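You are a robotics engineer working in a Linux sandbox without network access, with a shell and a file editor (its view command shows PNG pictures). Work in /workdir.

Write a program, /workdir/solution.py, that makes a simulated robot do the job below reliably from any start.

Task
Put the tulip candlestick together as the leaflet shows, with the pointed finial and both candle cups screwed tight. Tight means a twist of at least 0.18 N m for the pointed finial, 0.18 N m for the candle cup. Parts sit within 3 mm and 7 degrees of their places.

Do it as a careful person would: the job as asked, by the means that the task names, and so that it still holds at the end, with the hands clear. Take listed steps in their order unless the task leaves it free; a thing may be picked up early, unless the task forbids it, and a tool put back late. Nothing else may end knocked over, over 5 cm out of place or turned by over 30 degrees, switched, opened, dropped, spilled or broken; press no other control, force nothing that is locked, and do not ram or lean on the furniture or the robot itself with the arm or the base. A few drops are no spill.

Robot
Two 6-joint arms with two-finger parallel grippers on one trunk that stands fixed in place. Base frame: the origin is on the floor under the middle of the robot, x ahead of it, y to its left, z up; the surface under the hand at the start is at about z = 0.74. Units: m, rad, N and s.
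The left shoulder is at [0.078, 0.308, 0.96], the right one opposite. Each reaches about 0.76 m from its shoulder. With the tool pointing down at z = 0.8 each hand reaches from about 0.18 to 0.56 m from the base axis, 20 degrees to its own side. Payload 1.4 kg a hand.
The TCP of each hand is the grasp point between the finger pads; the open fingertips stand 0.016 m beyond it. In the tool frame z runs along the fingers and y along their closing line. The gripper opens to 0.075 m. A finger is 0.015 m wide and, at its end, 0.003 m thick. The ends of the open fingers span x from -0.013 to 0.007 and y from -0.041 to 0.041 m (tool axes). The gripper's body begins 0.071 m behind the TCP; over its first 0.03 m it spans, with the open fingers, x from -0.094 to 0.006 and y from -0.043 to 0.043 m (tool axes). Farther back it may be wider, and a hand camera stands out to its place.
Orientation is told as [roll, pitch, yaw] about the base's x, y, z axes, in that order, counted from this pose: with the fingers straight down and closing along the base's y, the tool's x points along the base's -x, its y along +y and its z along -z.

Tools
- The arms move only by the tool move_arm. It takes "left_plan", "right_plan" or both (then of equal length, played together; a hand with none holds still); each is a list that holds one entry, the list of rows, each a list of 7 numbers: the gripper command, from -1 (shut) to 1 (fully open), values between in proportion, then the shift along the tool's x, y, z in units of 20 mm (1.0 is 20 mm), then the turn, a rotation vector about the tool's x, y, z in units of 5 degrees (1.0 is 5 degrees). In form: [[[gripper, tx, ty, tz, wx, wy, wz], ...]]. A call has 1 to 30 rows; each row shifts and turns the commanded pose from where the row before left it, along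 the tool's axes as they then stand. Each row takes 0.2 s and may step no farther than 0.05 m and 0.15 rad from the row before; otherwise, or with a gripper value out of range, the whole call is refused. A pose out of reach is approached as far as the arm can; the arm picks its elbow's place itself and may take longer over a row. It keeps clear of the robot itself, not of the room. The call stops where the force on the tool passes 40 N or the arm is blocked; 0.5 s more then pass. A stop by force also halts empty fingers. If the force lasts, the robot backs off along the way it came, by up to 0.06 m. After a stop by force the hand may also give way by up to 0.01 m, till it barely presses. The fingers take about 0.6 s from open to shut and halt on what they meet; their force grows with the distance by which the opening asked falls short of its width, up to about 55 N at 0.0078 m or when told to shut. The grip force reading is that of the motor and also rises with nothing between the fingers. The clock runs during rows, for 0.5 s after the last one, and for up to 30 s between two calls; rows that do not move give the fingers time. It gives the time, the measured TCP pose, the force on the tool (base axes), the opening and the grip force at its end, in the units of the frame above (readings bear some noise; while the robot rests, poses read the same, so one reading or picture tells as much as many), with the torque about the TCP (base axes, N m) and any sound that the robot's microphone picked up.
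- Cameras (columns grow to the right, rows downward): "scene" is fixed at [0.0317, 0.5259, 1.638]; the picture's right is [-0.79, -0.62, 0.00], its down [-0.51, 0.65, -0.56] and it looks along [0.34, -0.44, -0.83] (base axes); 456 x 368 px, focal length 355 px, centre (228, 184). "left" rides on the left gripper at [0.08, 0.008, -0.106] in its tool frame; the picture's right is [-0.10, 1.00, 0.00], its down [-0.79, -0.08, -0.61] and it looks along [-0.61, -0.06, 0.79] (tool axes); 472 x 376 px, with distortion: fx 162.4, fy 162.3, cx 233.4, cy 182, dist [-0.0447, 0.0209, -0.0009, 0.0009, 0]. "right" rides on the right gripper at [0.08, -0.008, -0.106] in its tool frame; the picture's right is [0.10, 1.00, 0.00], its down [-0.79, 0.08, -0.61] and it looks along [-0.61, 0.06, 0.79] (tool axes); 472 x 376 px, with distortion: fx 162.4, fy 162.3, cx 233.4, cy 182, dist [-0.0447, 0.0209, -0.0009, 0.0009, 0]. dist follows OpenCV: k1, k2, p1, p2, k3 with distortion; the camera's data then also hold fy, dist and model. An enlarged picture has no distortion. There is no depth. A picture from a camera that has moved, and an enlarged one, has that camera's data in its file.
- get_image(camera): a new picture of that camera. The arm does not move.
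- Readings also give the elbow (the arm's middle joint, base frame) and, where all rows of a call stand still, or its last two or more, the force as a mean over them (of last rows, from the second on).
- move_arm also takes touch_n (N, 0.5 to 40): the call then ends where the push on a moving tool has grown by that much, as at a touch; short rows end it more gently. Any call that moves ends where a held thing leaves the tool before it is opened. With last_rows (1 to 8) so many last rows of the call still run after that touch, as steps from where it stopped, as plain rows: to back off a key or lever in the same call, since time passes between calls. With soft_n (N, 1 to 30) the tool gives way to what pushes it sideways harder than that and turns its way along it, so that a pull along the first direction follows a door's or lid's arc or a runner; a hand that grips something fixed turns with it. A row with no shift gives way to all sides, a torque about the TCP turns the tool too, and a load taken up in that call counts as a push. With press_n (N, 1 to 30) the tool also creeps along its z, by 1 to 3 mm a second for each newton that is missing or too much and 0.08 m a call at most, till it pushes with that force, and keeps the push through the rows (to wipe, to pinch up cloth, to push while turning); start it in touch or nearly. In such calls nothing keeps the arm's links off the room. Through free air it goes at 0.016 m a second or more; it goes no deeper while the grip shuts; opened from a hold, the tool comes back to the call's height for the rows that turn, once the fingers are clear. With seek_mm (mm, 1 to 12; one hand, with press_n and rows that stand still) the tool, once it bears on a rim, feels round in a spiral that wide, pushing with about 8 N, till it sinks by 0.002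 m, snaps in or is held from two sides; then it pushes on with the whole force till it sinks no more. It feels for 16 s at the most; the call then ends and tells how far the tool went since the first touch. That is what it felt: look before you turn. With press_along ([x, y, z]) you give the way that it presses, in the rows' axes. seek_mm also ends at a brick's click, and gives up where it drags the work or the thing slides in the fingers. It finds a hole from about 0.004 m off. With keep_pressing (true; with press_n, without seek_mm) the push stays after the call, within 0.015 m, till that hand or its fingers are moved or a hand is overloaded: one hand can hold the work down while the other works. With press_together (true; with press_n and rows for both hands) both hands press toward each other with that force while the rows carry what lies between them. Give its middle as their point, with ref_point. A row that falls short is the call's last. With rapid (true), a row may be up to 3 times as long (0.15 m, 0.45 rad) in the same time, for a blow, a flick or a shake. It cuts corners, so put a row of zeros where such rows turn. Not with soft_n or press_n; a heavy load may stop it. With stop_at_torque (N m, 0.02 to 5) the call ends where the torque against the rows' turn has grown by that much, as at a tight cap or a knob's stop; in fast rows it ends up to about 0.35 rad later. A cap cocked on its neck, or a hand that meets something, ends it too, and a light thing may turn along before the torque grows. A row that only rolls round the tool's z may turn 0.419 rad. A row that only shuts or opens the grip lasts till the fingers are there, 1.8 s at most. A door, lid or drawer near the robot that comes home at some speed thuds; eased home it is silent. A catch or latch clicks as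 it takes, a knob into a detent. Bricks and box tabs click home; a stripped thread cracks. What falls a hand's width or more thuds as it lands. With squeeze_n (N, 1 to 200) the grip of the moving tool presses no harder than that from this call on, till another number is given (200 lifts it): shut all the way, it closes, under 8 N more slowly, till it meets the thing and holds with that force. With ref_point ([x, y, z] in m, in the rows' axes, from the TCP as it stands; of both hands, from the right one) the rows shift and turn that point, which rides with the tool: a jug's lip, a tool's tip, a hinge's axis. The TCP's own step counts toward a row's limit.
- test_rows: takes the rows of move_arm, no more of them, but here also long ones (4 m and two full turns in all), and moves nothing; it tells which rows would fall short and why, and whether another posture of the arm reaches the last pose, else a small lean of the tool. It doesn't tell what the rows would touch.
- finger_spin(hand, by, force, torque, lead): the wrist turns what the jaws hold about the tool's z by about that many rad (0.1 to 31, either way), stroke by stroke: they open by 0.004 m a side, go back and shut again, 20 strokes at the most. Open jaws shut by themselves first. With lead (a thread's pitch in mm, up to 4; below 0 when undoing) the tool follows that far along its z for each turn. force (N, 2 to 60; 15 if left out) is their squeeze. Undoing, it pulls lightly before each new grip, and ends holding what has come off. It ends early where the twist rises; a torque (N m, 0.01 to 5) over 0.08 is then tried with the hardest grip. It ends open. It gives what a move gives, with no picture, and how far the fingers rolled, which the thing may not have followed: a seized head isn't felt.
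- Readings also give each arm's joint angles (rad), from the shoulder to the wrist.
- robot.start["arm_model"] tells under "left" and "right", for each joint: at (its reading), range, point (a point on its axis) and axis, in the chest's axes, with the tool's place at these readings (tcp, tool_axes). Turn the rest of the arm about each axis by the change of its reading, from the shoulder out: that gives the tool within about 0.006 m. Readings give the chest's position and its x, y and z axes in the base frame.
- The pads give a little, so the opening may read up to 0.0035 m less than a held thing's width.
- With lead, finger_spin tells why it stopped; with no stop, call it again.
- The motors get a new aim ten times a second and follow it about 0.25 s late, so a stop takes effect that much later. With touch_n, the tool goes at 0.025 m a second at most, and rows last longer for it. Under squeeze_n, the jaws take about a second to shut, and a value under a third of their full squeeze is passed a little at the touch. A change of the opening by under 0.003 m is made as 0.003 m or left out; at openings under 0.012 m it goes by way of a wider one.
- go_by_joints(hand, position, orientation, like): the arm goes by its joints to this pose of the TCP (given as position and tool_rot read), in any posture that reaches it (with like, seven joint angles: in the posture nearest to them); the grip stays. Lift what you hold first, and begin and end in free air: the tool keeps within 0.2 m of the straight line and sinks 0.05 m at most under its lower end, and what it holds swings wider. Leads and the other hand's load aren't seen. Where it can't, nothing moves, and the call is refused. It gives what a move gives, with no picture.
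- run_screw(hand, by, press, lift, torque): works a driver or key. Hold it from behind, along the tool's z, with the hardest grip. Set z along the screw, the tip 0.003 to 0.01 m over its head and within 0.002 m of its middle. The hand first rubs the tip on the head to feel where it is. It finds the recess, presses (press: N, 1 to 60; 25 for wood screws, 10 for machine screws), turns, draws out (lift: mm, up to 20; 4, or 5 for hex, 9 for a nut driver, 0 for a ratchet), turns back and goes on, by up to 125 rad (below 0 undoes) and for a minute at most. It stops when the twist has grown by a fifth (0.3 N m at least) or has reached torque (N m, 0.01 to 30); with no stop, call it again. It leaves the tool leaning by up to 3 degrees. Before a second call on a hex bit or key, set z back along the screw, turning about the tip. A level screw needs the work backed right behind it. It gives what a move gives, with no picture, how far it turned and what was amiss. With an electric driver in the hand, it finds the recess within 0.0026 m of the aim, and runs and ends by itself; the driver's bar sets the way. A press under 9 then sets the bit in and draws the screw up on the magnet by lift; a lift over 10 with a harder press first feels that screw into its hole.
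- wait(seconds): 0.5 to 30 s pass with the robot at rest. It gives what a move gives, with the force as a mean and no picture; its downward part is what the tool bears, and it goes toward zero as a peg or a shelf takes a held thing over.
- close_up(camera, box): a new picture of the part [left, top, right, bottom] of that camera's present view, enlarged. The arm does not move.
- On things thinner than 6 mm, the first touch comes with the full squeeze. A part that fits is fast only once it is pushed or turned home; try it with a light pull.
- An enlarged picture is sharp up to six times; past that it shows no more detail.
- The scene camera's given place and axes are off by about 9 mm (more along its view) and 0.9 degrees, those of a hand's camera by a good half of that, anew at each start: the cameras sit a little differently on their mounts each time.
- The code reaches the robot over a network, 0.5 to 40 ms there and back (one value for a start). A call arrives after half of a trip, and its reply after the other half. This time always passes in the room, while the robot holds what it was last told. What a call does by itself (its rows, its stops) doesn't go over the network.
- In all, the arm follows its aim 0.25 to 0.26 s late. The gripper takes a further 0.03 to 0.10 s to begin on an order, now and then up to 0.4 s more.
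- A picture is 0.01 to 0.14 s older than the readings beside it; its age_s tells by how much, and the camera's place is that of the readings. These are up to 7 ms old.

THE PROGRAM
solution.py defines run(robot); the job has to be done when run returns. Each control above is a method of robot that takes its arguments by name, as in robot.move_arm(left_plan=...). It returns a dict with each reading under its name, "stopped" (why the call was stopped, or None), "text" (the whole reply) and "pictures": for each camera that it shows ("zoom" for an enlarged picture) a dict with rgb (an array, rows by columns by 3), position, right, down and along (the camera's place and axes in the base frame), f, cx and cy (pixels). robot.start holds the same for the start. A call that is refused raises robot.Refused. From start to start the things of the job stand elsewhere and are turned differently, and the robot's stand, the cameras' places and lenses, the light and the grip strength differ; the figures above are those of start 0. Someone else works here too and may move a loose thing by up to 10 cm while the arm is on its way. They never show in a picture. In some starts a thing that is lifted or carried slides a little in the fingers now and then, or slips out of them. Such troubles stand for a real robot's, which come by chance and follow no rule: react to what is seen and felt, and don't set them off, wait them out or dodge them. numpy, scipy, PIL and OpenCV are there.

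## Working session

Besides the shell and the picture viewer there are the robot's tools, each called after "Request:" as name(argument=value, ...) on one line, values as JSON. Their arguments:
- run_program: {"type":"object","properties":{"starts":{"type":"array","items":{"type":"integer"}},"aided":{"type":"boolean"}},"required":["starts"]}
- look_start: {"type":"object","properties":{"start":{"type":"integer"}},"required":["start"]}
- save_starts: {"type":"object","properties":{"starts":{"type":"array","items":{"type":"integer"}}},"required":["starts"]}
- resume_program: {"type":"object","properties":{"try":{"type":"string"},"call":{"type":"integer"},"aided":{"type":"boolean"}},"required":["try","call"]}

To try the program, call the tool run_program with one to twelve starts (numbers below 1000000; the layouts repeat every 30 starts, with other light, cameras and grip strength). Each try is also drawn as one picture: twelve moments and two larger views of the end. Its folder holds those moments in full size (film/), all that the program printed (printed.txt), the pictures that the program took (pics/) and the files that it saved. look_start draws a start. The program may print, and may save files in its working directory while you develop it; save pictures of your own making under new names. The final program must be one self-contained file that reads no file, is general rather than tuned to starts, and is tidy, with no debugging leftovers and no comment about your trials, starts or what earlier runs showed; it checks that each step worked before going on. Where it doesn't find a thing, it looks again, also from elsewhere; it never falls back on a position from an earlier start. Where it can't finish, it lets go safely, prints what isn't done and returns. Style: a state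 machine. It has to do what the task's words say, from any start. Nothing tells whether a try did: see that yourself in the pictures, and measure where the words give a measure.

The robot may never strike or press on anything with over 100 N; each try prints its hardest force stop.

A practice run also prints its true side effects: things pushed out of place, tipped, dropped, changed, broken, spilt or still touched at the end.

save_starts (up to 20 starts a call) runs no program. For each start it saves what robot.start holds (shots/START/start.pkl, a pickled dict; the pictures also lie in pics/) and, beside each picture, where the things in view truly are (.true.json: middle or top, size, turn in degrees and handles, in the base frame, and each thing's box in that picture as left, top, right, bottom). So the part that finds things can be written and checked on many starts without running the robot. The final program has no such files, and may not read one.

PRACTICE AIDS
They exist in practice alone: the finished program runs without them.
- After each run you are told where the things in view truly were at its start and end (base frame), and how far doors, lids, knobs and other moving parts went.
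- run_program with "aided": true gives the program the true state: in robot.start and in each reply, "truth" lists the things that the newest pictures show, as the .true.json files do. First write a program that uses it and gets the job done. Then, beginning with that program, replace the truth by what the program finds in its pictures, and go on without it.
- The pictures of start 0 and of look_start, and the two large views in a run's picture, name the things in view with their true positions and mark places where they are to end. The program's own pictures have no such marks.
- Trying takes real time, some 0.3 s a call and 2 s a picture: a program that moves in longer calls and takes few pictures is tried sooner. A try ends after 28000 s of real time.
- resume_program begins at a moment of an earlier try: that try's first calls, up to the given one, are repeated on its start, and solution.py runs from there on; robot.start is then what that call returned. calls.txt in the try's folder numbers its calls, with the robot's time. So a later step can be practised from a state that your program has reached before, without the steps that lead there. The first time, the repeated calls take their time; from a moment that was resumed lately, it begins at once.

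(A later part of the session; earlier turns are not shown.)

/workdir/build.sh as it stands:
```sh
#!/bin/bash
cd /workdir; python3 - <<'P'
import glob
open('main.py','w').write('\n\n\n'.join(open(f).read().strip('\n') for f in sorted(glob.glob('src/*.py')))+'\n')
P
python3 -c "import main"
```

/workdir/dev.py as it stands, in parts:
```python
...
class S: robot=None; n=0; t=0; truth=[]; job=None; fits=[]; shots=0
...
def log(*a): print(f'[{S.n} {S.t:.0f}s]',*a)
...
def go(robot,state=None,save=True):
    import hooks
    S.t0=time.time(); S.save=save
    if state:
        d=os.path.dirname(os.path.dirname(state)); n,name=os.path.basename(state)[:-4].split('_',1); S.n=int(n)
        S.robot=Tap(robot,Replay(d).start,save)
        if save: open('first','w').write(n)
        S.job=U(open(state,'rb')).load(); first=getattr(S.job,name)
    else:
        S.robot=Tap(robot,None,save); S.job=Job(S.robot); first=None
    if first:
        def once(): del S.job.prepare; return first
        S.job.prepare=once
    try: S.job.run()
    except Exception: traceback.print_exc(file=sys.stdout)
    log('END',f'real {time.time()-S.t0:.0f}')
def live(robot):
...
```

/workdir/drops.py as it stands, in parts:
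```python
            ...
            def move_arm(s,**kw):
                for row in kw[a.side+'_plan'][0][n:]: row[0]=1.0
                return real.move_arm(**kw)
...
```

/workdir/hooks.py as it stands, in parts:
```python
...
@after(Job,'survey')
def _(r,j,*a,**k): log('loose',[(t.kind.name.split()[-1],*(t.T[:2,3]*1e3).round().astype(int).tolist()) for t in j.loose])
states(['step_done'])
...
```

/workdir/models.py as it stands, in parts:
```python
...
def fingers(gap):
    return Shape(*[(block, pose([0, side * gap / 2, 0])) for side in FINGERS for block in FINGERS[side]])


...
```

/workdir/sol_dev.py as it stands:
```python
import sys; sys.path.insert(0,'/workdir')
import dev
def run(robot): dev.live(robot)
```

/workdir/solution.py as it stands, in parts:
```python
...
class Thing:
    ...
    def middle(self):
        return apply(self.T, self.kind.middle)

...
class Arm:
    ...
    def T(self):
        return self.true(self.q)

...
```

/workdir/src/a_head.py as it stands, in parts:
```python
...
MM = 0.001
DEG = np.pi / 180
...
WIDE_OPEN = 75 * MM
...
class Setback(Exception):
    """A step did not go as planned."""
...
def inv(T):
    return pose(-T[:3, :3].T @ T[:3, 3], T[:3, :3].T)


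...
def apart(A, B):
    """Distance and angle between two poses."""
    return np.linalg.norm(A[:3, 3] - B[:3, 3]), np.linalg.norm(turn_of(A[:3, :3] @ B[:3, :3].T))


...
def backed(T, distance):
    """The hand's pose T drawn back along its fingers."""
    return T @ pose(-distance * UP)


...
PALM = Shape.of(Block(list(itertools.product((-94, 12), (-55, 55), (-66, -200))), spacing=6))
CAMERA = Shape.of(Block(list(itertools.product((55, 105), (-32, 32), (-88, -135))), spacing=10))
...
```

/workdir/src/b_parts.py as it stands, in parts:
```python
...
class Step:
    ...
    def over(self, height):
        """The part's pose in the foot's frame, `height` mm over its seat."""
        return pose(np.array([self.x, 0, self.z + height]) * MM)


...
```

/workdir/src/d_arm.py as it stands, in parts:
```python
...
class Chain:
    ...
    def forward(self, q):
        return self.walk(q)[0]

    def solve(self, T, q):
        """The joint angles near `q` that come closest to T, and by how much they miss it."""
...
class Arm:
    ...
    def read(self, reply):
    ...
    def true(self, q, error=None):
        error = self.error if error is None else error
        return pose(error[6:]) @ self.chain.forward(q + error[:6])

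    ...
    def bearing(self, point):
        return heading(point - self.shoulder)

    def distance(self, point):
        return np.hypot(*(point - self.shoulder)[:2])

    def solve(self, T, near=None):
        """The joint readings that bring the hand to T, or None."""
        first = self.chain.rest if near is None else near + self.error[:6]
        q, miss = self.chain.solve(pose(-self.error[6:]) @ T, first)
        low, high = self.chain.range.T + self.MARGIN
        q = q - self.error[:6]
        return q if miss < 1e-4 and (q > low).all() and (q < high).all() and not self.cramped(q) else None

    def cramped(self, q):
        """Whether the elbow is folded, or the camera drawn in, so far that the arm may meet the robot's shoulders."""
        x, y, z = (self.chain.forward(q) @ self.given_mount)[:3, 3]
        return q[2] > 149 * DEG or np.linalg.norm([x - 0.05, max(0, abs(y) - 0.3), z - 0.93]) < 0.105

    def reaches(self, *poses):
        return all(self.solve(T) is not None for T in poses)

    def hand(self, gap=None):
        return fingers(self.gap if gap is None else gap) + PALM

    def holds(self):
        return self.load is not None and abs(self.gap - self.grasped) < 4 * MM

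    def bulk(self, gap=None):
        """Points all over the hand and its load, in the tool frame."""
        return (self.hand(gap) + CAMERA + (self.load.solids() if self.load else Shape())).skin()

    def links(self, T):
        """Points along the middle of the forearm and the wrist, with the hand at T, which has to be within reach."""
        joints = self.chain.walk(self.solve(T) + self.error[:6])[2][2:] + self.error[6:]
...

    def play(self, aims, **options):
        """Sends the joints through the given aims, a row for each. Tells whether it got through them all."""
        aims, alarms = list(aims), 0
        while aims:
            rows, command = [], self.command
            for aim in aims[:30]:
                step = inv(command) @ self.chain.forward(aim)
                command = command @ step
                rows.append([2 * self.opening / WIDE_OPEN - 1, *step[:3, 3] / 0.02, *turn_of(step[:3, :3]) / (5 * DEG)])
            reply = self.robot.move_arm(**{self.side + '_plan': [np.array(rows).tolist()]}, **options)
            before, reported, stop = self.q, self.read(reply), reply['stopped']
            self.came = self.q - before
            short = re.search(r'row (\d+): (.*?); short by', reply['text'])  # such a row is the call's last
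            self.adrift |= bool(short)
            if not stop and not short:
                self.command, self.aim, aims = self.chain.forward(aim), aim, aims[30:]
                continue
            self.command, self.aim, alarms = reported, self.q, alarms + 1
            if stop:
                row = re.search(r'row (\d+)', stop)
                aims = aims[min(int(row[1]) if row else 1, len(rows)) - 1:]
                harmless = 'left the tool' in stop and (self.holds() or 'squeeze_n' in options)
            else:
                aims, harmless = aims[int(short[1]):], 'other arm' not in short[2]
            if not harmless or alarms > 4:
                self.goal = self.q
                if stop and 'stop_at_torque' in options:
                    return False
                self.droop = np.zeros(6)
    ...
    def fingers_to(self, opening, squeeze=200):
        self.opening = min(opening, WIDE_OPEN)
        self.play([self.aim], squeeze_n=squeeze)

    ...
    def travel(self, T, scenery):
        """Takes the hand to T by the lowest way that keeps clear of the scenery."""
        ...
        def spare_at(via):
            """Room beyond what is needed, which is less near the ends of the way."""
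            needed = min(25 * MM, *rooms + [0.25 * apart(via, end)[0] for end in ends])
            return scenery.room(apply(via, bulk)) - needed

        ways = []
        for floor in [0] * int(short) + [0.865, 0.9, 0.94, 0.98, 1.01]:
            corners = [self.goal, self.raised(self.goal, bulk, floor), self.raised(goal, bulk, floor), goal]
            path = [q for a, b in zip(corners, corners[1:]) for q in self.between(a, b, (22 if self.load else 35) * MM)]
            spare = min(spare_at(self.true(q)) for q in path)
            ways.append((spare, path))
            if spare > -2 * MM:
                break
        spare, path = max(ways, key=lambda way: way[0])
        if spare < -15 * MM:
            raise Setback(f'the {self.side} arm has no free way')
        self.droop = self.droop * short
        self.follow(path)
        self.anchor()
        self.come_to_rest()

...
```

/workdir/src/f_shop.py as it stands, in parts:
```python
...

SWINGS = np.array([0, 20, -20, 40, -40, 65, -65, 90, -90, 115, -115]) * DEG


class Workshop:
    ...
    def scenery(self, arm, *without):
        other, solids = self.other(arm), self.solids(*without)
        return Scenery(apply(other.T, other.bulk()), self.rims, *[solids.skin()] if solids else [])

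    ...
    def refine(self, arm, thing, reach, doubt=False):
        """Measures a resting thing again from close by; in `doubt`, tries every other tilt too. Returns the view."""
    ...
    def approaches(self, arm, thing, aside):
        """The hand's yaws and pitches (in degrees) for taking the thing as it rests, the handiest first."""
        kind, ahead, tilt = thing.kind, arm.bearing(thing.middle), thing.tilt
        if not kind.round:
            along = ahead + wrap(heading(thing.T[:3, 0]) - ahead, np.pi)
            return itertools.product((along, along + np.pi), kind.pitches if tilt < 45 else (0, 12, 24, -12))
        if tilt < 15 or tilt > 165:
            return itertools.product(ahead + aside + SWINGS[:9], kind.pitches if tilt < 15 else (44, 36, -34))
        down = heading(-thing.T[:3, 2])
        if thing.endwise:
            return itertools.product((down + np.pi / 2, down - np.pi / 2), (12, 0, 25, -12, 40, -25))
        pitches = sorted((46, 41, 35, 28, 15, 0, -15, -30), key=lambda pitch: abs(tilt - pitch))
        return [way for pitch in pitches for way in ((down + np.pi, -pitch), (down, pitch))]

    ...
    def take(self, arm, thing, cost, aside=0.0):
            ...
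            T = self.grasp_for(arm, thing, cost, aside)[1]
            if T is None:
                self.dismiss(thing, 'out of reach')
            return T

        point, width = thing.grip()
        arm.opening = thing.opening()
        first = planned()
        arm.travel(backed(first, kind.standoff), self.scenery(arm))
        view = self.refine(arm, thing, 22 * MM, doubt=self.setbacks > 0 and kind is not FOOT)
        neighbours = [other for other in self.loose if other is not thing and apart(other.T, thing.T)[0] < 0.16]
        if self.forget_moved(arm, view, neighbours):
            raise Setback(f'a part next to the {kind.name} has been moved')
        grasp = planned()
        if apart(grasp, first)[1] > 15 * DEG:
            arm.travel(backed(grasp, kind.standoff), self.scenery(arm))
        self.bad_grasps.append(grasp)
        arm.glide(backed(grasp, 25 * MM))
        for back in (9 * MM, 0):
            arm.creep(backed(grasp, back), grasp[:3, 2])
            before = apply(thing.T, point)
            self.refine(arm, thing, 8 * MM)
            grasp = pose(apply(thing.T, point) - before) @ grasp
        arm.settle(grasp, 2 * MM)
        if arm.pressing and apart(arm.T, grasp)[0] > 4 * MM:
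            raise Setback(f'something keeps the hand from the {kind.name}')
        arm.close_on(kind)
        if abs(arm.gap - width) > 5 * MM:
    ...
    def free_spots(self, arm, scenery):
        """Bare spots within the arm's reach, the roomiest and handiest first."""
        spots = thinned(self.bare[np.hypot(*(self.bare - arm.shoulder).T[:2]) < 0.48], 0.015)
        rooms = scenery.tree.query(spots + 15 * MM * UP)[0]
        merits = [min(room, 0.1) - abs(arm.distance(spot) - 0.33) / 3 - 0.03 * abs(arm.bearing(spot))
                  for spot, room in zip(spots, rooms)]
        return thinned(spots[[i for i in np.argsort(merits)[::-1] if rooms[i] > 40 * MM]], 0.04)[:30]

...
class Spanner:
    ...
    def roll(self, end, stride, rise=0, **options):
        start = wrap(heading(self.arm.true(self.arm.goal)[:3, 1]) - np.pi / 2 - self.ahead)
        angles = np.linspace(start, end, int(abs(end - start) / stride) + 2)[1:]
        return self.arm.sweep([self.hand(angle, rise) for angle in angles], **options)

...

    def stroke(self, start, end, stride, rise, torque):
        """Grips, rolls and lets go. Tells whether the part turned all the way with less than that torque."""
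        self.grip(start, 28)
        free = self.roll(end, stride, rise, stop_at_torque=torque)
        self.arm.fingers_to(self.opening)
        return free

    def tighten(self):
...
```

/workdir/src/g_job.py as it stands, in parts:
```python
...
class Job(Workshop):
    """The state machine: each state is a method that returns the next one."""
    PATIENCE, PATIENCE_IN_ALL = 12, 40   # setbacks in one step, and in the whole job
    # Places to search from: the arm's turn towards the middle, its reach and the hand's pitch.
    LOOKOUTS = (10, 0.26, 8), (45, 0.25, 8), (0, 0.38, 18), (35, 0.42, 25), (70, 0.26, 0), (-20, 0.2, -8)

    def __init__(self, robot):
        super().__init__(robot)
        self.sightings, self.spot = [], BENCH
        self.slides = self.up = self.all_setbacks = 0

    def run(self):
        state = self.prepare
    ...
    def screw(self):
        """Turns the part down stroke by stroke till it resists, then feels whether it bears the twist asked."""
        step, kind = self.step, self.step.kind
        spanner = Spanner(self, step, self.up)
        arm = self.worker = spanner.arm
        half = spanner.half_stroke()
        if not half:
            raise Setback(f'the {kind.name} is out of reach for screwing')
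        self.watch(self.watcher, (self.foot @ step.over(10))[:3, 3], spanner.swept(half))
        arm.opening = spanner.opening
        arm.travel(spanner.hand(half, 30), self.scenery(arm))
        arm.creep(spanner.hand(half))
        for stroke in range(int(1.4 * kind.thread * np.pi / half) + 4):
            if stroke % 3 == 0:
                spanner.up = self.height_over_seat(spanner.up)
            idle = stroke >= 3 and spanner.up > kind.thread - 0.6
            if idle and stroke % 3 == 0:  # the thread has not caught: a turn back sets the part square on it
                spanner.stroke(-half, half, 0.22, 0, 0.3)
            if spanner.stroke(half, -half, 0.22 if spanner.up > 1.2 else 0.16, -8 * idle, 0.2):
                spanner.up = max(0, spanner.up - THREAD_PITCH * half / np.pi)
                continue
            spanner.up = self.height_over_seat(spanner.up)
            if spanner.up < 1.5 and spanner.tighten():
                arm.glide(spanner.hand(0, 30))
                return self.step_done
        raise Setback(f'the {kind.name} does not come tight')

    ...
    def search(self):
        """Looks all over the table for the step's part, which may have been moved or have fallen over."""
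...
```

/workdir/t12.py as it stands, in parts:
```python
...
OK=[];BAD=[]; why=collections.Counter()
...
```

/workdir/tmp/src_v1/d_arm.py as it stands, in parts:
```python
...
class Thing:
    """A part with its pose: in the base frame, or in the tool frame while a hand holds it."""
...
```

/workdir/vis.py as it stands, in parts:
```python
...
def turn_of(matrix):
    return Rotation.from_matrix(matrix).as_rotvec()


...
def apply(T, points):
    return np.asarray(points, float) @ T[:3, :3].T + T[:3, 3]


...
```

```bash
cd /workdir; cat > t17.py <<'P'
from t12 import *
B=[(q,T) for q,T in BAD if not a.cramped(q)]; O=[(q,T) for q,T in OK if not a.cramped(q)][::5]
C=(fingers(0.075)+PALM+CAMERA).corners()
xb=np.array([apply(T,C)[:,0].min() for q,T in B]); xo=np.array([apply(T,C)[:,0].min() for q,T in O])
print(np.percentile(xb*1e3,[50,90,99,100]))
for t in(0.16,0.17,0.18,0.19): print(t,(xb<t).mean(),(xo<t).mean())
P
python3 t17.py
python3 - <<'P'
import re
def sub(f,a,b):
    s=open(f).read(); assert s.count(a)==1,(f,a,s.count(a)); open(f,'w').write(s.replace(a,b))
d='/workdir/src/d_arm.py'
sub(d,'''    def reaches(self, *poses):
        return all(self.solve(T) is not None for T in poses)
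''','''    def reaches(self, *poses):
        postures = list(itertools.takewhile(lambda q: q is not None, map(self.solve, poses)))
        return len(postures) == len(poses) and self.permitted(postures)

    def permitted(self, postures):
        """Asks the robot whether it allows those of the postures that bring the hand close to its body."""
        corners = (self.hand() + CAMERA).corners()
        close = [q for q in postures if apply(self.chain.forward(q), corners)[:, 0].min() < 0.18]
        if not close:
            return True
        lead = list(np.linspace(self.aim, close[0], 6)[1:-1])
        text = self.robot.test_rows(**self.plan(lead + close[::len(close) // 26 + 1]))['text']
        barred = re.search(r"(\\d+) \\(row \\d+: the arm would meet the robot's body", text)
        return not barred or int(barred[1]) <= len(lead)
''')
sub(d,'''    def play(self, aims, **options):
''','''    def plan(self, aims):
        """A row for each of the joints' aims."""
        poses, grip = [self.command, *map(self.chain.forward, aims)], 2 * self.opening / WIDE_OPEN - 1
        steps = [inv(a) @ b for a, b in zip(poses, poses[1:])]
        rows = [[grip, *step[:3, 3] / 0.02, *turn_of(step[:3, :3]) / (5 * DEG)] for step in steps]
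        return {self.side + '_plan': [np.array(rows).tolist()]}

    def play(self, aims, **options):
''')
sub(d,'''            rows, command = [], self.command
            for aim in aims[:30]:
                step = inv(command) @ self.chain.forward(aim)
                command = command @ step
                rows.append([2 * self.opening / WIDE_OPEN - 1, *step[:3, 3] / 0.02, *turn_of(step[:3, :3]) / (5 * DEG)])
            reply = self.robot.move_arm(**{self.side + '_plan': [np.array(rows).tolist()]}, **options)
''','''            batch = aims[:30]
            reply = self.robot.move_arm(**self.plan(batch), **options)
''')
sub(d,"self.command, self.aim, aims = self.chain.forward(aim), aim, aims[30:]","self.command, self.aim, aims = self.chain.forward(batch[-1]), batch[-1], aims[30:]")
sub(d,"len(rows)) - 1:]","len(batch)) - 1:]")
sub(d,'''            spare = min(spare_at(self.true(q)) for q in path)
''','''            spare = min(spare_at(self.true(q)) for q in path)
            if spare > -5 * MM and not self.permitted(path):
                spare = -5 * MM
''')
f='/workdir/src/f_shop.py'
sub(f,'''        arm.travel(backed(first, kind.standoff), self.scenery(arm))
        view = self.refine(''','''        self.bad_grasps.append(first)  # a grasp counts as bad till it has worked
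        arm.travel(backed(first, kind.standoff), self.scenery(arm))
        self.bad_grasps.pop()
        view = self.refine(''')
sub(f,'''        if apart(grasp, first)[1] > 15 * DEG:
            arm.travel(backed(grasp, kind.standoff), self.scenery(arm))
        self.bad_grasps.append(grasp)
''','''        self.bad_grasps.append(grasp)
        if apart(grasp, first)[1] > 15 * DEG:
            arm.travel(backed(grasp, kind.standoff), self.scenery(arm))
''')
sub(f,'''        merits = [min(room, 0.1) - abs(arm.distance(spot) - 0.33) / 3 - 0.03 * abs(arm.bearing(spot))
                  for spot, room in zip(spots, rooms)]
''','''        merits = [min(room, 0.1) - abs(arm.distance(spot) - 0.33) / 3 - 0.03 * abs(arm.bearing(spot))
                  - 2 * max(0, 0.25 - spot[0]) for spot, room in zip(spots, rooms)]
''')
sub(f,'''    def stroke(self, start, end, stride, rise, torque):
        """Grips, rolls and lets go. Tells whether the part turned all the way with less than that torque."""
        self.grip(start, 28)
        free = self.roll(end, stride, rise, stop_at_torque=torque)
        self.arm.fingers_to(self.opening)
        return free
''','''    def stroke(self, start, end, stride, torque):
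        """Grips, rolls and lets go. Tells whether the part turned all the way with less than that torque."""
        arm, loose = self.arm, self.up > self.kind.thread - 1.3
        self.grip(start, 28)
        gripped, droop = arm.T, arm.droop
        if loose:  # till the thread has caught, the hand leans on the part
            arm.droop = np.zeros(6)
        free = self.roll(end, stride, -4 * loose, stop_at_torque=torque)
        if loose and (arm.T - gripped)[2, 3] > 4 * MM:
            arm.load = Thing(self.kind, inv(gripped) @ self.shop.foot @ self.step.over(self.up))
            raise Setback(f'the {self.kind.name} has come off its stud')
        arm.fingers_to(self.opening)
        arm.droop = droop
        return free
''')
g='/workdir/src/g_job.py'
sub(g,'''            idle = stroke >= 3 and spanner.up > kind.thread - 0.6
            if idle and stroke % 3 == 0:  # the thread has not caught: a turn back sets the part square on it
                spanner.stroke(-half, half, 0.22, 0, 0.3)
            if spanner.stroke(half, -half, 0.22 if spanner.up > 1.2 else 0.16, -8 * idle, 0.2):
''','''                if stroke and spanner.up > kind.thread - 0.6:  # not caught: a turn back sets it square on the thread
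                    spanner.stroke(-half, half, 0.22, 0.3)
            if spanner.stroke(half, -half, 0.22 if spanner.up > 1.2 else 0.16, 0.2):
''')
sub(g,"(10, 0.26, 8), (45, 0.25, 8), (0, 0.38, 18), (35, 0.42, 25), (70, 0.26, 0), (-20, 0.2, -8)","(10, 0.26, 8), (-18, 0.2, 0), (45, 0.25, 8), (0, 0.38, 18), (35, 0.42, 25), (70, 0.26, 0)")
P
./build.sh; awk 'length>120' src/*.py; grep -n 'test_rows\|get_image' dev.py | head
```

```text
[120.7 155.9 164.9 167.6]
0.16 0.9530791788856305 0.4760705289672544
0.17 1.0 0.5415617128463476
0.18 1.0 0.6049538203190596
0.19 1.0 0.6607892527287993
32:            if name not in('get_image','close_up'):
```

```bash
cd /workdir; python3 - <<'P'
s=open('dev.py').read()
s=s.replace("if name not in('get_image','close_up'):","if name=='test_rows':\n                S.tests=getattr(S,'tests',0)+1\n                if 'every row' not in r['text']: log('TEST',r['text'][-150:])\n            elif name not in('get_image','close_up'):")
s=s.replace("log('END',f'real {time.time()-S.t0:.0f}')","log('END',f'real {time.time()-S.t0:.0f} tests',getattr(S,'tests',0))")
open('dev.py','w').write(s)
h=open('hooks.py').read()
h=h.replace("log('loose',[(t.kind.name.split()[-1],*(t.T[:2,3]*1e3).round().astype(int).tolist()) for t in j.loose])","log('loose',len(j.loose),[(t.kind.name.split()[-1],*(t.T[:2,3]*1e3).round().astype(int).tolist()) for t in j.loose if t.unproven])")
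open('hooks.py','w').write(h)
P
ls runs/049_start72/st | sed -n '/0238/,/0640/p' | tr '\n' ' '; echo '{"patience":12,"real":9000,"until":1}' > conf.json; cp sol_dev.py solution.py; echo /workdir/runs/049_start72/st/0633_fetch.pkl > resume.txt; sed -n 632,635p runs/049_start72/calls.txt
```

```text
0238_next_step.pkl 0238_search.pkl 0389_recover.pkl 0396_review.pkl 0410_next_step.pkl 0410_search.pkl 0558_recover.pkl 0565_review.pkl 0579_next_step.pkl 0579_search.pkl 0587_fetch.pkl 0605_place.pkl 0605_put_down.pkl 0620_recover.pkl 0625_review.pkl 0633_fetch.pkl 0633_next_step.pkl 0638_recover.pkl 0646_find_foot.pkl 0651_measure_foot.pkl 0693_review.pkl 0702_fetch.pkl 0702_next_step.pkl 0707_recover.pkl 0715_review.pkl 0723_fetch.pkl 0723_next_step.pkl 0728_recover.pkl 0736_review.pkl 0744_fetch.pkl 0744_next_step.pkl 0749_recover.pkl 0757_review.pkl 0765_fetch.pkl 0765_next_step.pkl 0770_recover.pkl 0778_review.pkl 0786_fetch.pkl 0786_next_step.pkl 0791_recover.pkl 0799_find_foot.pkl 0804_measure_foot.pkl 0846_review.pkl 0854_fetch.pkl 0854_next_step.pkl 0859_recover.pkl 0867_review.pkl 0875_fetch.pkl 0875_next_step.pkl 0880_finish.pkl 632 722.4 s get_image
633 722.5 s close_up
634 725.7 s move_arm
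635 726.4 s move_arm
```

Request:
resume_program(try="049_start72", call=633, aided=true)

```text
start 72: the program ran to its end; ended at 1293 s after 986 calls; force stops 0; side effects: none; picture: runs/051_start72/film.png
truly, at the start (base frame, m): candlestick foot middle [0.474, 0.073, 0.8], turned -75.0 degrees; red glass ball middle [0.276, 0.458, 0.767], turned -94.0 degrees; brass collar middle [0.269, 0.38, 0.758], turned -94.0 degrees; candlestick arm middle [0.377, 0.273, 0.764], turned -4.0 degrees; drip dish middle [0.465, 0.444, 0.754], turned -94.0 degrees; short candle middle [0.366, -0.225, 0.778], turned -86.0 degrees; tulip shade middle [0.471, -0.218, 0.792], turned -86.0 degrees; drip dish middle [0.488, 0.358, 0.754], turned -94.0 degrees; short candle middle [0.374, -0.337, 0.778], turned -86.0 degrees; tulip shade middle [0.478, -0.329, 0.792], turned -86.0 degrees; pointed finial middle [0.354, 0.373, 0.768], turned -94.0 degrees; candle cup middle [0.276, -0.232, 0.766], turned -86.0 degrees; candle cup middle [0.284, -0.343, 0.766], turned -86.0 degrees; right candlestick tray middle [0.39, -0.28, 0.747], turned -86.0 degrees; left candlestick tray middle [0.383, 0.361, 0.747], turned -94.0 degrees; yellow t-shirt middle [0.401, -0.559, 0.773], its own corners (two of the hem, then the upper outer ends) [[0.337, -0.554, 0.741], [0.375, -0.564, 0.741], [0.426, -0.652, 0.741], [0.351, -0.48, 0.741]], the middle of its top edge [0.498, -0.575, 0.741], 22% lying open
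truly, at the end (base frame, m): candlestick foot middle [0.335, 0.021, 0.8], turned -99.0 degrees; red glass ball middle [0.193, 0.103, 0.761], turned -20.0 degrees; brass collar middle [0.269, 0.379, 0.758], turned -94.0 degrees; candlestick arm middle [0.377, 0.273, 0.764], turned -4.0 degrees; drip dish middle [0.465, 0.444, 0.754], turned -94.0 degrees; short candle middle [0.366, -0.225, 0.778], turned -86.0 degrees; tulip shade middle [0.471, -0.218, 0.792], turned -86.0 degrees; drip dish middle [0.488, 0.358, 0.754], turned -94.0 degrees; short candle middle [0.374, -0.337, 0.778], turned -86.0 degrees; tulip shade middle [0.478, -0.329, 0.792], turned -86.0 degrees; pointed finial middle [0.354, 0.373, 0.768], turned -94.0 degrees; candle cup middle [0.276, -0.232, 0.766], turned -86.0 degrees; candle cup middle [0.284, -0.343, 0.766], turned -86.0 degrees; right candlestick tray middle [0.39, -0.28, 0.747], turned -86.0 degrees; left candlestick tray middle [0.383, 0.361, 0.747], turned -94.0 degrees; yellow t-shirt middle [0.401, -0.559, 0.773], its own corners (two of the hem, then the upper outer ends) [[0.337, -0.554, 0.741], [0.375, -0.564, 0.741], [0.426, -0.652, 0.741], [0.351, -0.48, 0.741]], the middle of its top edge [0.498, -0.575, 0.741], 22% lying open
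Setback: the ball is out of reach
Setback: the right arm was stopped: the arm would meet the robot's bod
Setback: the ball is not where it was
Setback: the ball is not where it was
Setback: the right arm was stopped: the arm would meet the robot's bod
Setback: the ball is out of reach
Setback: the ball is not to be seen
Setback: the right arm was stopped: the arm would meet the robot's bod
Not done: ball, collar, arm, finial, drip dish, drip dish, candle cup,
[1619 1293s] END real 581 tests 512
```

```bash
cd /workdir; cp main.py solution.py; grep -vE 'creep|sight|cal |misfit|settle|^Setback|exam|TEST|watch|meas |review|next_step' runs/051_start72/log.txt | cut -c1-170 | awk '!(/loose/ && /\[\]/)' | sed 's/hand out of reach, approached as far as the arm can//; s/the arm would meet the robot.s//' | head -50; grep -c TEST runs/051_start72/log.txt
```

```text
[633 0s] == fetch ball real 0
[653 0s]   price left ball  inf False
[662 0s]   price right ball  3.7 pitch 12
[690 729s]   price right ball  inf False
[690 729s] SETBACK the ball is out of reach [('ball', [193, 103, 761], 0)]
[690 729s] == recover ball real 11
[696 737s] == find_foot ball real 15
[703 740s] == measure_foot ball real 19
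[756 775s] foot [336.   16.8 740. ] err[ 1.  -4.2  0.3] yaw-1.4
[774 785s] == search ball real 66
[786 794s] loose 12 [('ball', 196, 107)]
[786 794s] == fetch ball real 79
[802 794s]   price left ball  8.7 pitch 12
[823 805s] TEXT right : row 18 (row 18:  body; short by 0.011 m and 0.0 rad)
[824 806s] TEXT right : row 1 (row 1:  body; short by 0.024 m and 0.017 rad)
[825 806s] TEXT right : row 1 (row 1:  body; short by 0.024 m and 0.017 rad)
[826 807s] TEXT right : row 1 (row 1:  body; short by 0.024 m and 0.017 rad)
[827 808s] TEXT right : row 1 (row 1:  body; short by 0.025 m and 0.017 rad)
[827 808s] SETBACK the right arm was stopped:  body [('ball', [193, 103, 761], 0)]
[827 808s] == recover ball real 92
[853 827s] == fetch ball real 108
[869 827s]   price left ball  8.7 pitch 12
[892 827s]   price right ball  13.2 pitch 35
[908 827s]   price left ball  8.7 pitch 12
[928 835s]   price left ball  10.7 pitch 12
[940 848s] SETBACK the ball is not where it was [('ball', [193, 103, 761], 0)]
[940 848s] == recover ball real 138
[966 868s] == search ball real 157
[977 877s] loose 12 [('ball', 195, 107)]
[977 877s] == fetch ball real 172
[993 877s]   price left ball  11.2 pitch 12
[1019 877s]   price right ball  inf False
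[1035 877s]   price left ball  11.2 pitch 12
[1056 888s]   price left ball  12.8 pitch 12
[1068 902s] SETBACK the ball is not where it was [('ball', [193, 103, 761], 0)]
[1068 902s] == recover ball real 202
[1090 918s] == search ball real 218
[1102 928s] loose 12 [('ball', 194, 106)]
[1102 928s] == fetch ball real 234
[1118 928s]   price left ball  13.5 pitch 12
[1127 928s]   price right ball  1.2 pitch 0
[1136 928s]   price right ball  1.2 pitch 0
[1137 939s] TEXT right : row 17 (row 17:  body; short by 0.013 m and 0.0 rad)
[1138 940s] TEXT right : row 1 (row 1:  body; short by 0.024 m and 0.0 rad)
[1139 941s] TEXT right : row 1 (row 1:  body; short by 0.024 m and 0.0 rad)
[1140 942s] TEXT right : row 1 (row 1:  body; short by 0.024 m and 0.0 rad)
[1141 942s] TEXT right : row 1 (row 1:  body; short by 0.023 m and 0.0 rad)
[1141 942s] SETBACK the right arm was stopped:  body [('ball', [193, 103, 761], 0)]
[1141 942s] == recover ball real 247
[1162 962s] == fetch ball real 263
362
```

```bash
cd /workdir; grep TEST runs/051_start72/log.txt | awk -F'[][ ]' '$2>=800 && $2<=823' | sed 's/no clear posture reaches the last pose from here/NCP/; s/the arm would meet the//' | cut -c1-150 | head -14; grep -E 'exam' runs/051_start72/log.txt | awk -F'[][ ]' '$2>=908 && $2<=940' | cut -c1-140
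```

```text
[800 794s] TEST 031 m and 0.209 rad; NCP; it does with the tool turned by [0.209, 0.384, -0.297] rad about the base axes)
[801 794s] TEST .047 m and 0.367 rad; NCP; it does with the tool turned by [0.07, 0.506, -0.105] rad about the base axes)
[802 794s] TEST 037 m and 0.279 rad; NCP; it does with the tool turned by [0.035, 0.244, -0.087] rad about the base axes)
[803 794s] TEST short: row 5, 6, 7, 8, 9 (row 5:  robot's body; short by 0.05 m and 0.105 rad; NCP)
[804 794s] TEST hort: row 5, 6, 7, 8, 9 (row 5:  robot's body; short by 0.054 m and 0.122 rad; NCP)
[805 794s] TEST hort: row 5, 6, 7, 8, 9 (row 5:  robot's body; short by 0.057 m and 0.122 rad; NCP)
[806 794s] TEST hort: row 5, 6, 7, 8, 9 (row 5:  robot's body; short by 0.058 m and 0.122 rad; NCP)
[807 794s] TEST short: row 4, 5, 6, 7, 8, 9 (row 4:  other arm; short by 0.02 m and 0.035 rad; NCP)
[808 794s] TEST hort: row 5, 6, 7, 8, 9 (row 5:  robot's body; short by 0.052 m and 0.122 rad; NCP)
[809 794s] TEST hort: row 5, 6, 7, 8, 9 (row 5:  robot's body; short by 0.051 m and 0.122 rad; NCP)
[810 794s] TEST short: row 5, 6, 7, 8, 9 (row 5:  robot's body; short by 0.051 m and 0.14 rad; NCP)
[811 794s] TEST  short: row 5, 6, 7, 8, 9 (row 5:  robot's body; short by 0.05 m and 0.14 rad; NCP)
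[812 794s] TEST short: row 4, 5, 6, 7, 8, 9 (row 4:  other arm; short by 0.023 m and 0.07 rad; NCP)
[813 794s] TEST short: row 5, 6, 7, 8, 9 (row 5:  robot's body; short by 0.05 m and 0.105 rad; NCP)
[913 835s]   exam ball [192.4 105.2 740.5] tilt 1 sup 0.64 score 0.69 n 432 err[-0.5  2.   0.5]
[913 835s]   exam ball [192.7 104.7 782.5] tilt 179 sup 0.65 score 0.70 n 429 err[-0.5  2.   0.5]
[935 844s]   exam ball [192.  105.7 742.1] tilt 1 sup 0.41 score 0.43 n 411 err[-0.7  2.6  2.1]
[940 848s]   exam ball [193.1 104.2 741.6] tilt 1 sup 0.31 score 0.27 n 406 err[0.1 1.7 1.6]
```

```bash
cd /workdir; cat > sub.py <<'P'
def sub(f,a,b):
    f='/workdir/src/'+f; s=open(f).read(); assert s.count(a)==1,(f,a,s.count(a)); open(f,'w').write(s.replace(a,b))
P
python3 - <<'P'
from sub import sub
sub('d_arm.py','''        barred = re.search(r"(\\d+) \\(row \\d+: the arm would meet the robot's body", text)
        return not barred or int(barred[1]) <= len(lead)
''','''        last_short = re.search(r'(\\d+) \\(row \\d+: ', text)
        return not last_short or int(last_short[1]) <= len(lead)
''')
sub('f_shop.py','''            return itertools.product(ahead + aside + SWINGS[:9], kind.pitches if tilt < 15 else (44, 36, -34))
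''','''            inward = (-28, -40) * int(thing.middle[0] < NEAR_EDGE)
            return itertools.product(ahead + aside + SWINGS[:9], kind.pitches + inward if tilt < 15 else (44, 36, -34))
''')
sub('f_shop.py','''- 2 * max(0, 0.25 - spot[0]) for spot, room in zip(spots, rooms)]''','''- 2 * max(0, NEAR_EDGE - spot[0]) for spot, room in zip(spots, rooms)]''')
sub('f_shop.py','''-115]) * DEG
''','''-115]) * DEG
NEAR_EDGE = 0.25   # short of this x, a hand has to lean its fingers towards the robot to keep clear of its body
''')
P
./build.sh; awk 'length>120' src/*.py; cp sol_dev.py solution.py
```

```text
(no output)
```

Request:
resume_program(try="049_start72", call=633, aided=true)

```text
start 72: the program ran to its end; ended at 790 s after 123 calls; force stops 0; side effects: none; picture: runs/052_start72/film.png
truly, at the start (base frame, m): candlestick foot middle [0.474, 0.073, 0.8], turned -75.0 degrees; red glass ball middle [0.276, 0.458, 0.767], turned -94.0 degrees; brass collar middle [0.269, 0.38, 0.758], turned -94.0 degrees; candlestick arm middle [0.377, 0.273, 0.764], turned -4.0 degrees; drip dish middle [0.465, 0.444, 0.754], turned -94.0 degrees; short candle middle [0.366, -0.225, 0.778], turned -86.0 degrees; tulip shade middle [0.471, -0.218, 0.792], turned -86.0 degrees; drip dish middle [0.488, 0.358, 0.754], turned -94.0 degrees; short candle middle [0.374, -0.337, 0.778], turned -86.0 degrees; tulip shade middle [0.478, -0.329, 0.792], turned -86.0 degrees; pointed finial middle [0.354, 0.373, 0.768], turned -94.0 degrees; candle cup middle [0.276, -0.232, 0.766], turned -86.0 degrees; candle cup middle [0.284, -0.343, 0.766], turned -86.0 degrees; right candlestick tray middle [0.39, -0.28, 0.747], turned -86.0 degrees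; left candlestick tray middle [0.383, 0.361, 0.747], turned -94.0 degrees; yellow t-shirt middle [0.401, -0.559, 0.773], its own corners (two of the hem, then the upper outer ends) [[0.337, -0.554, 0.741], [0.375, -0.564, 0.741], [0.426, -0.652, 0.741], [0.351, -0.48, 0.741]], the middle of its top edge [0.498, -0.575, 0.741], 22% lying open
truly, at the end (base frame, m): candlestick foot middle [0.335, 0.021, 0.8], turned -99.0 degrees; red glass ball middle [0.335, 0.021, 0.789], turned 14.0 degrees; brass collar middle [0.269, 0.379, 0.758], turned -94.0 degrees; candlestick arm middle [0.377, 0.273, 0.764], turned -4.0 degrees; drip dish middle [0.465, 0.444, 0.754], turned -94.0 degrees; short candle middle [0.366, -0.225, 0.778], turned -86.0 degrees; tulip shade middle [0.471, -0.218, 0.792], turned -86.0 degrees; drip dish middle [0.488, 0.358, 0.754], turned -94.0 degrees; short candle middle [0.374, -0.337, 0.778], turned -86.0 degrees; tulip shade middle [0.478, -0.329, 0.792], turned -86.0 degrees; pointed finial middle [0.354, 0.373, 0.768], turned -94.0 degrees; candle cup middle [0.276, -0.232, 0.766], turned -86.0 degrees; candle cup middle [0.284, -0.343, 0.766], turned -86.0 degrees; right candlestick tray middle [0.39, -0.28, 0.747], turned -86.0 degrees; left candlestick tray middle [0.383, 0.361, 0.747], turned -94.0 degrees; yellow t-shirt middle [0.401, -0.559, 0.773], its own corners (two of the hem, then the upper outer ends) [[0.337, -0.554, 0.741], [0.375, -0.564, 0.741], [0.426, -0.652, 0.741], [0.351, -0.48, 0.741]], the middle of its top edge [0.498, -0.575, 0.741], 22% lying open
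Not done: collar, arm, finial, drip dish, drip dish, candle cup, candl
[756 790s] END real 55 tests 59
```

```bash
cd /workdir; cp main.py solution.py; cat > lg2.sh <<'P'
#!/bin/bash
grep -vE 'creep|sight|cal |misfit|settle|^Setback|exam|TEST|watch|meas |review|next_step|roll|drift' $1/log.txt | cut -c1-170 | awk '!(/loose/ && /\[\]/)' | sed 's/hand out of reach, approached as far as the arm can//; s/the arm would meet the robot.s//' | head -${2:-40}
P
chmod +x lg2.sh; ./lg2.sh runs/052_start72 30
```

```text
[633 0s] == fetch ball real 0
[702 745s] took ball gap 50.3 miss [ 0.8 -0.3  2. ] pitch 28 load [-1.6  0.   8.3] lean 28
[703 747s] == place ball real 20
[746 782s] == check ball real 50
[750 782s] == step_done ball real 51
[750 782s] == finish collar real 51
Not done: collar, arm, finial, drip dish, drip dish, candle cup, candle cup, candle, candle, shade, shade.
[756 790s] END real 55 tests 59
```

```bash
cd /workdir; echo '{"patience":12,"real":9000}' > conf.json; cp sol_dev.py solution.py
```

```text
(no output)
```

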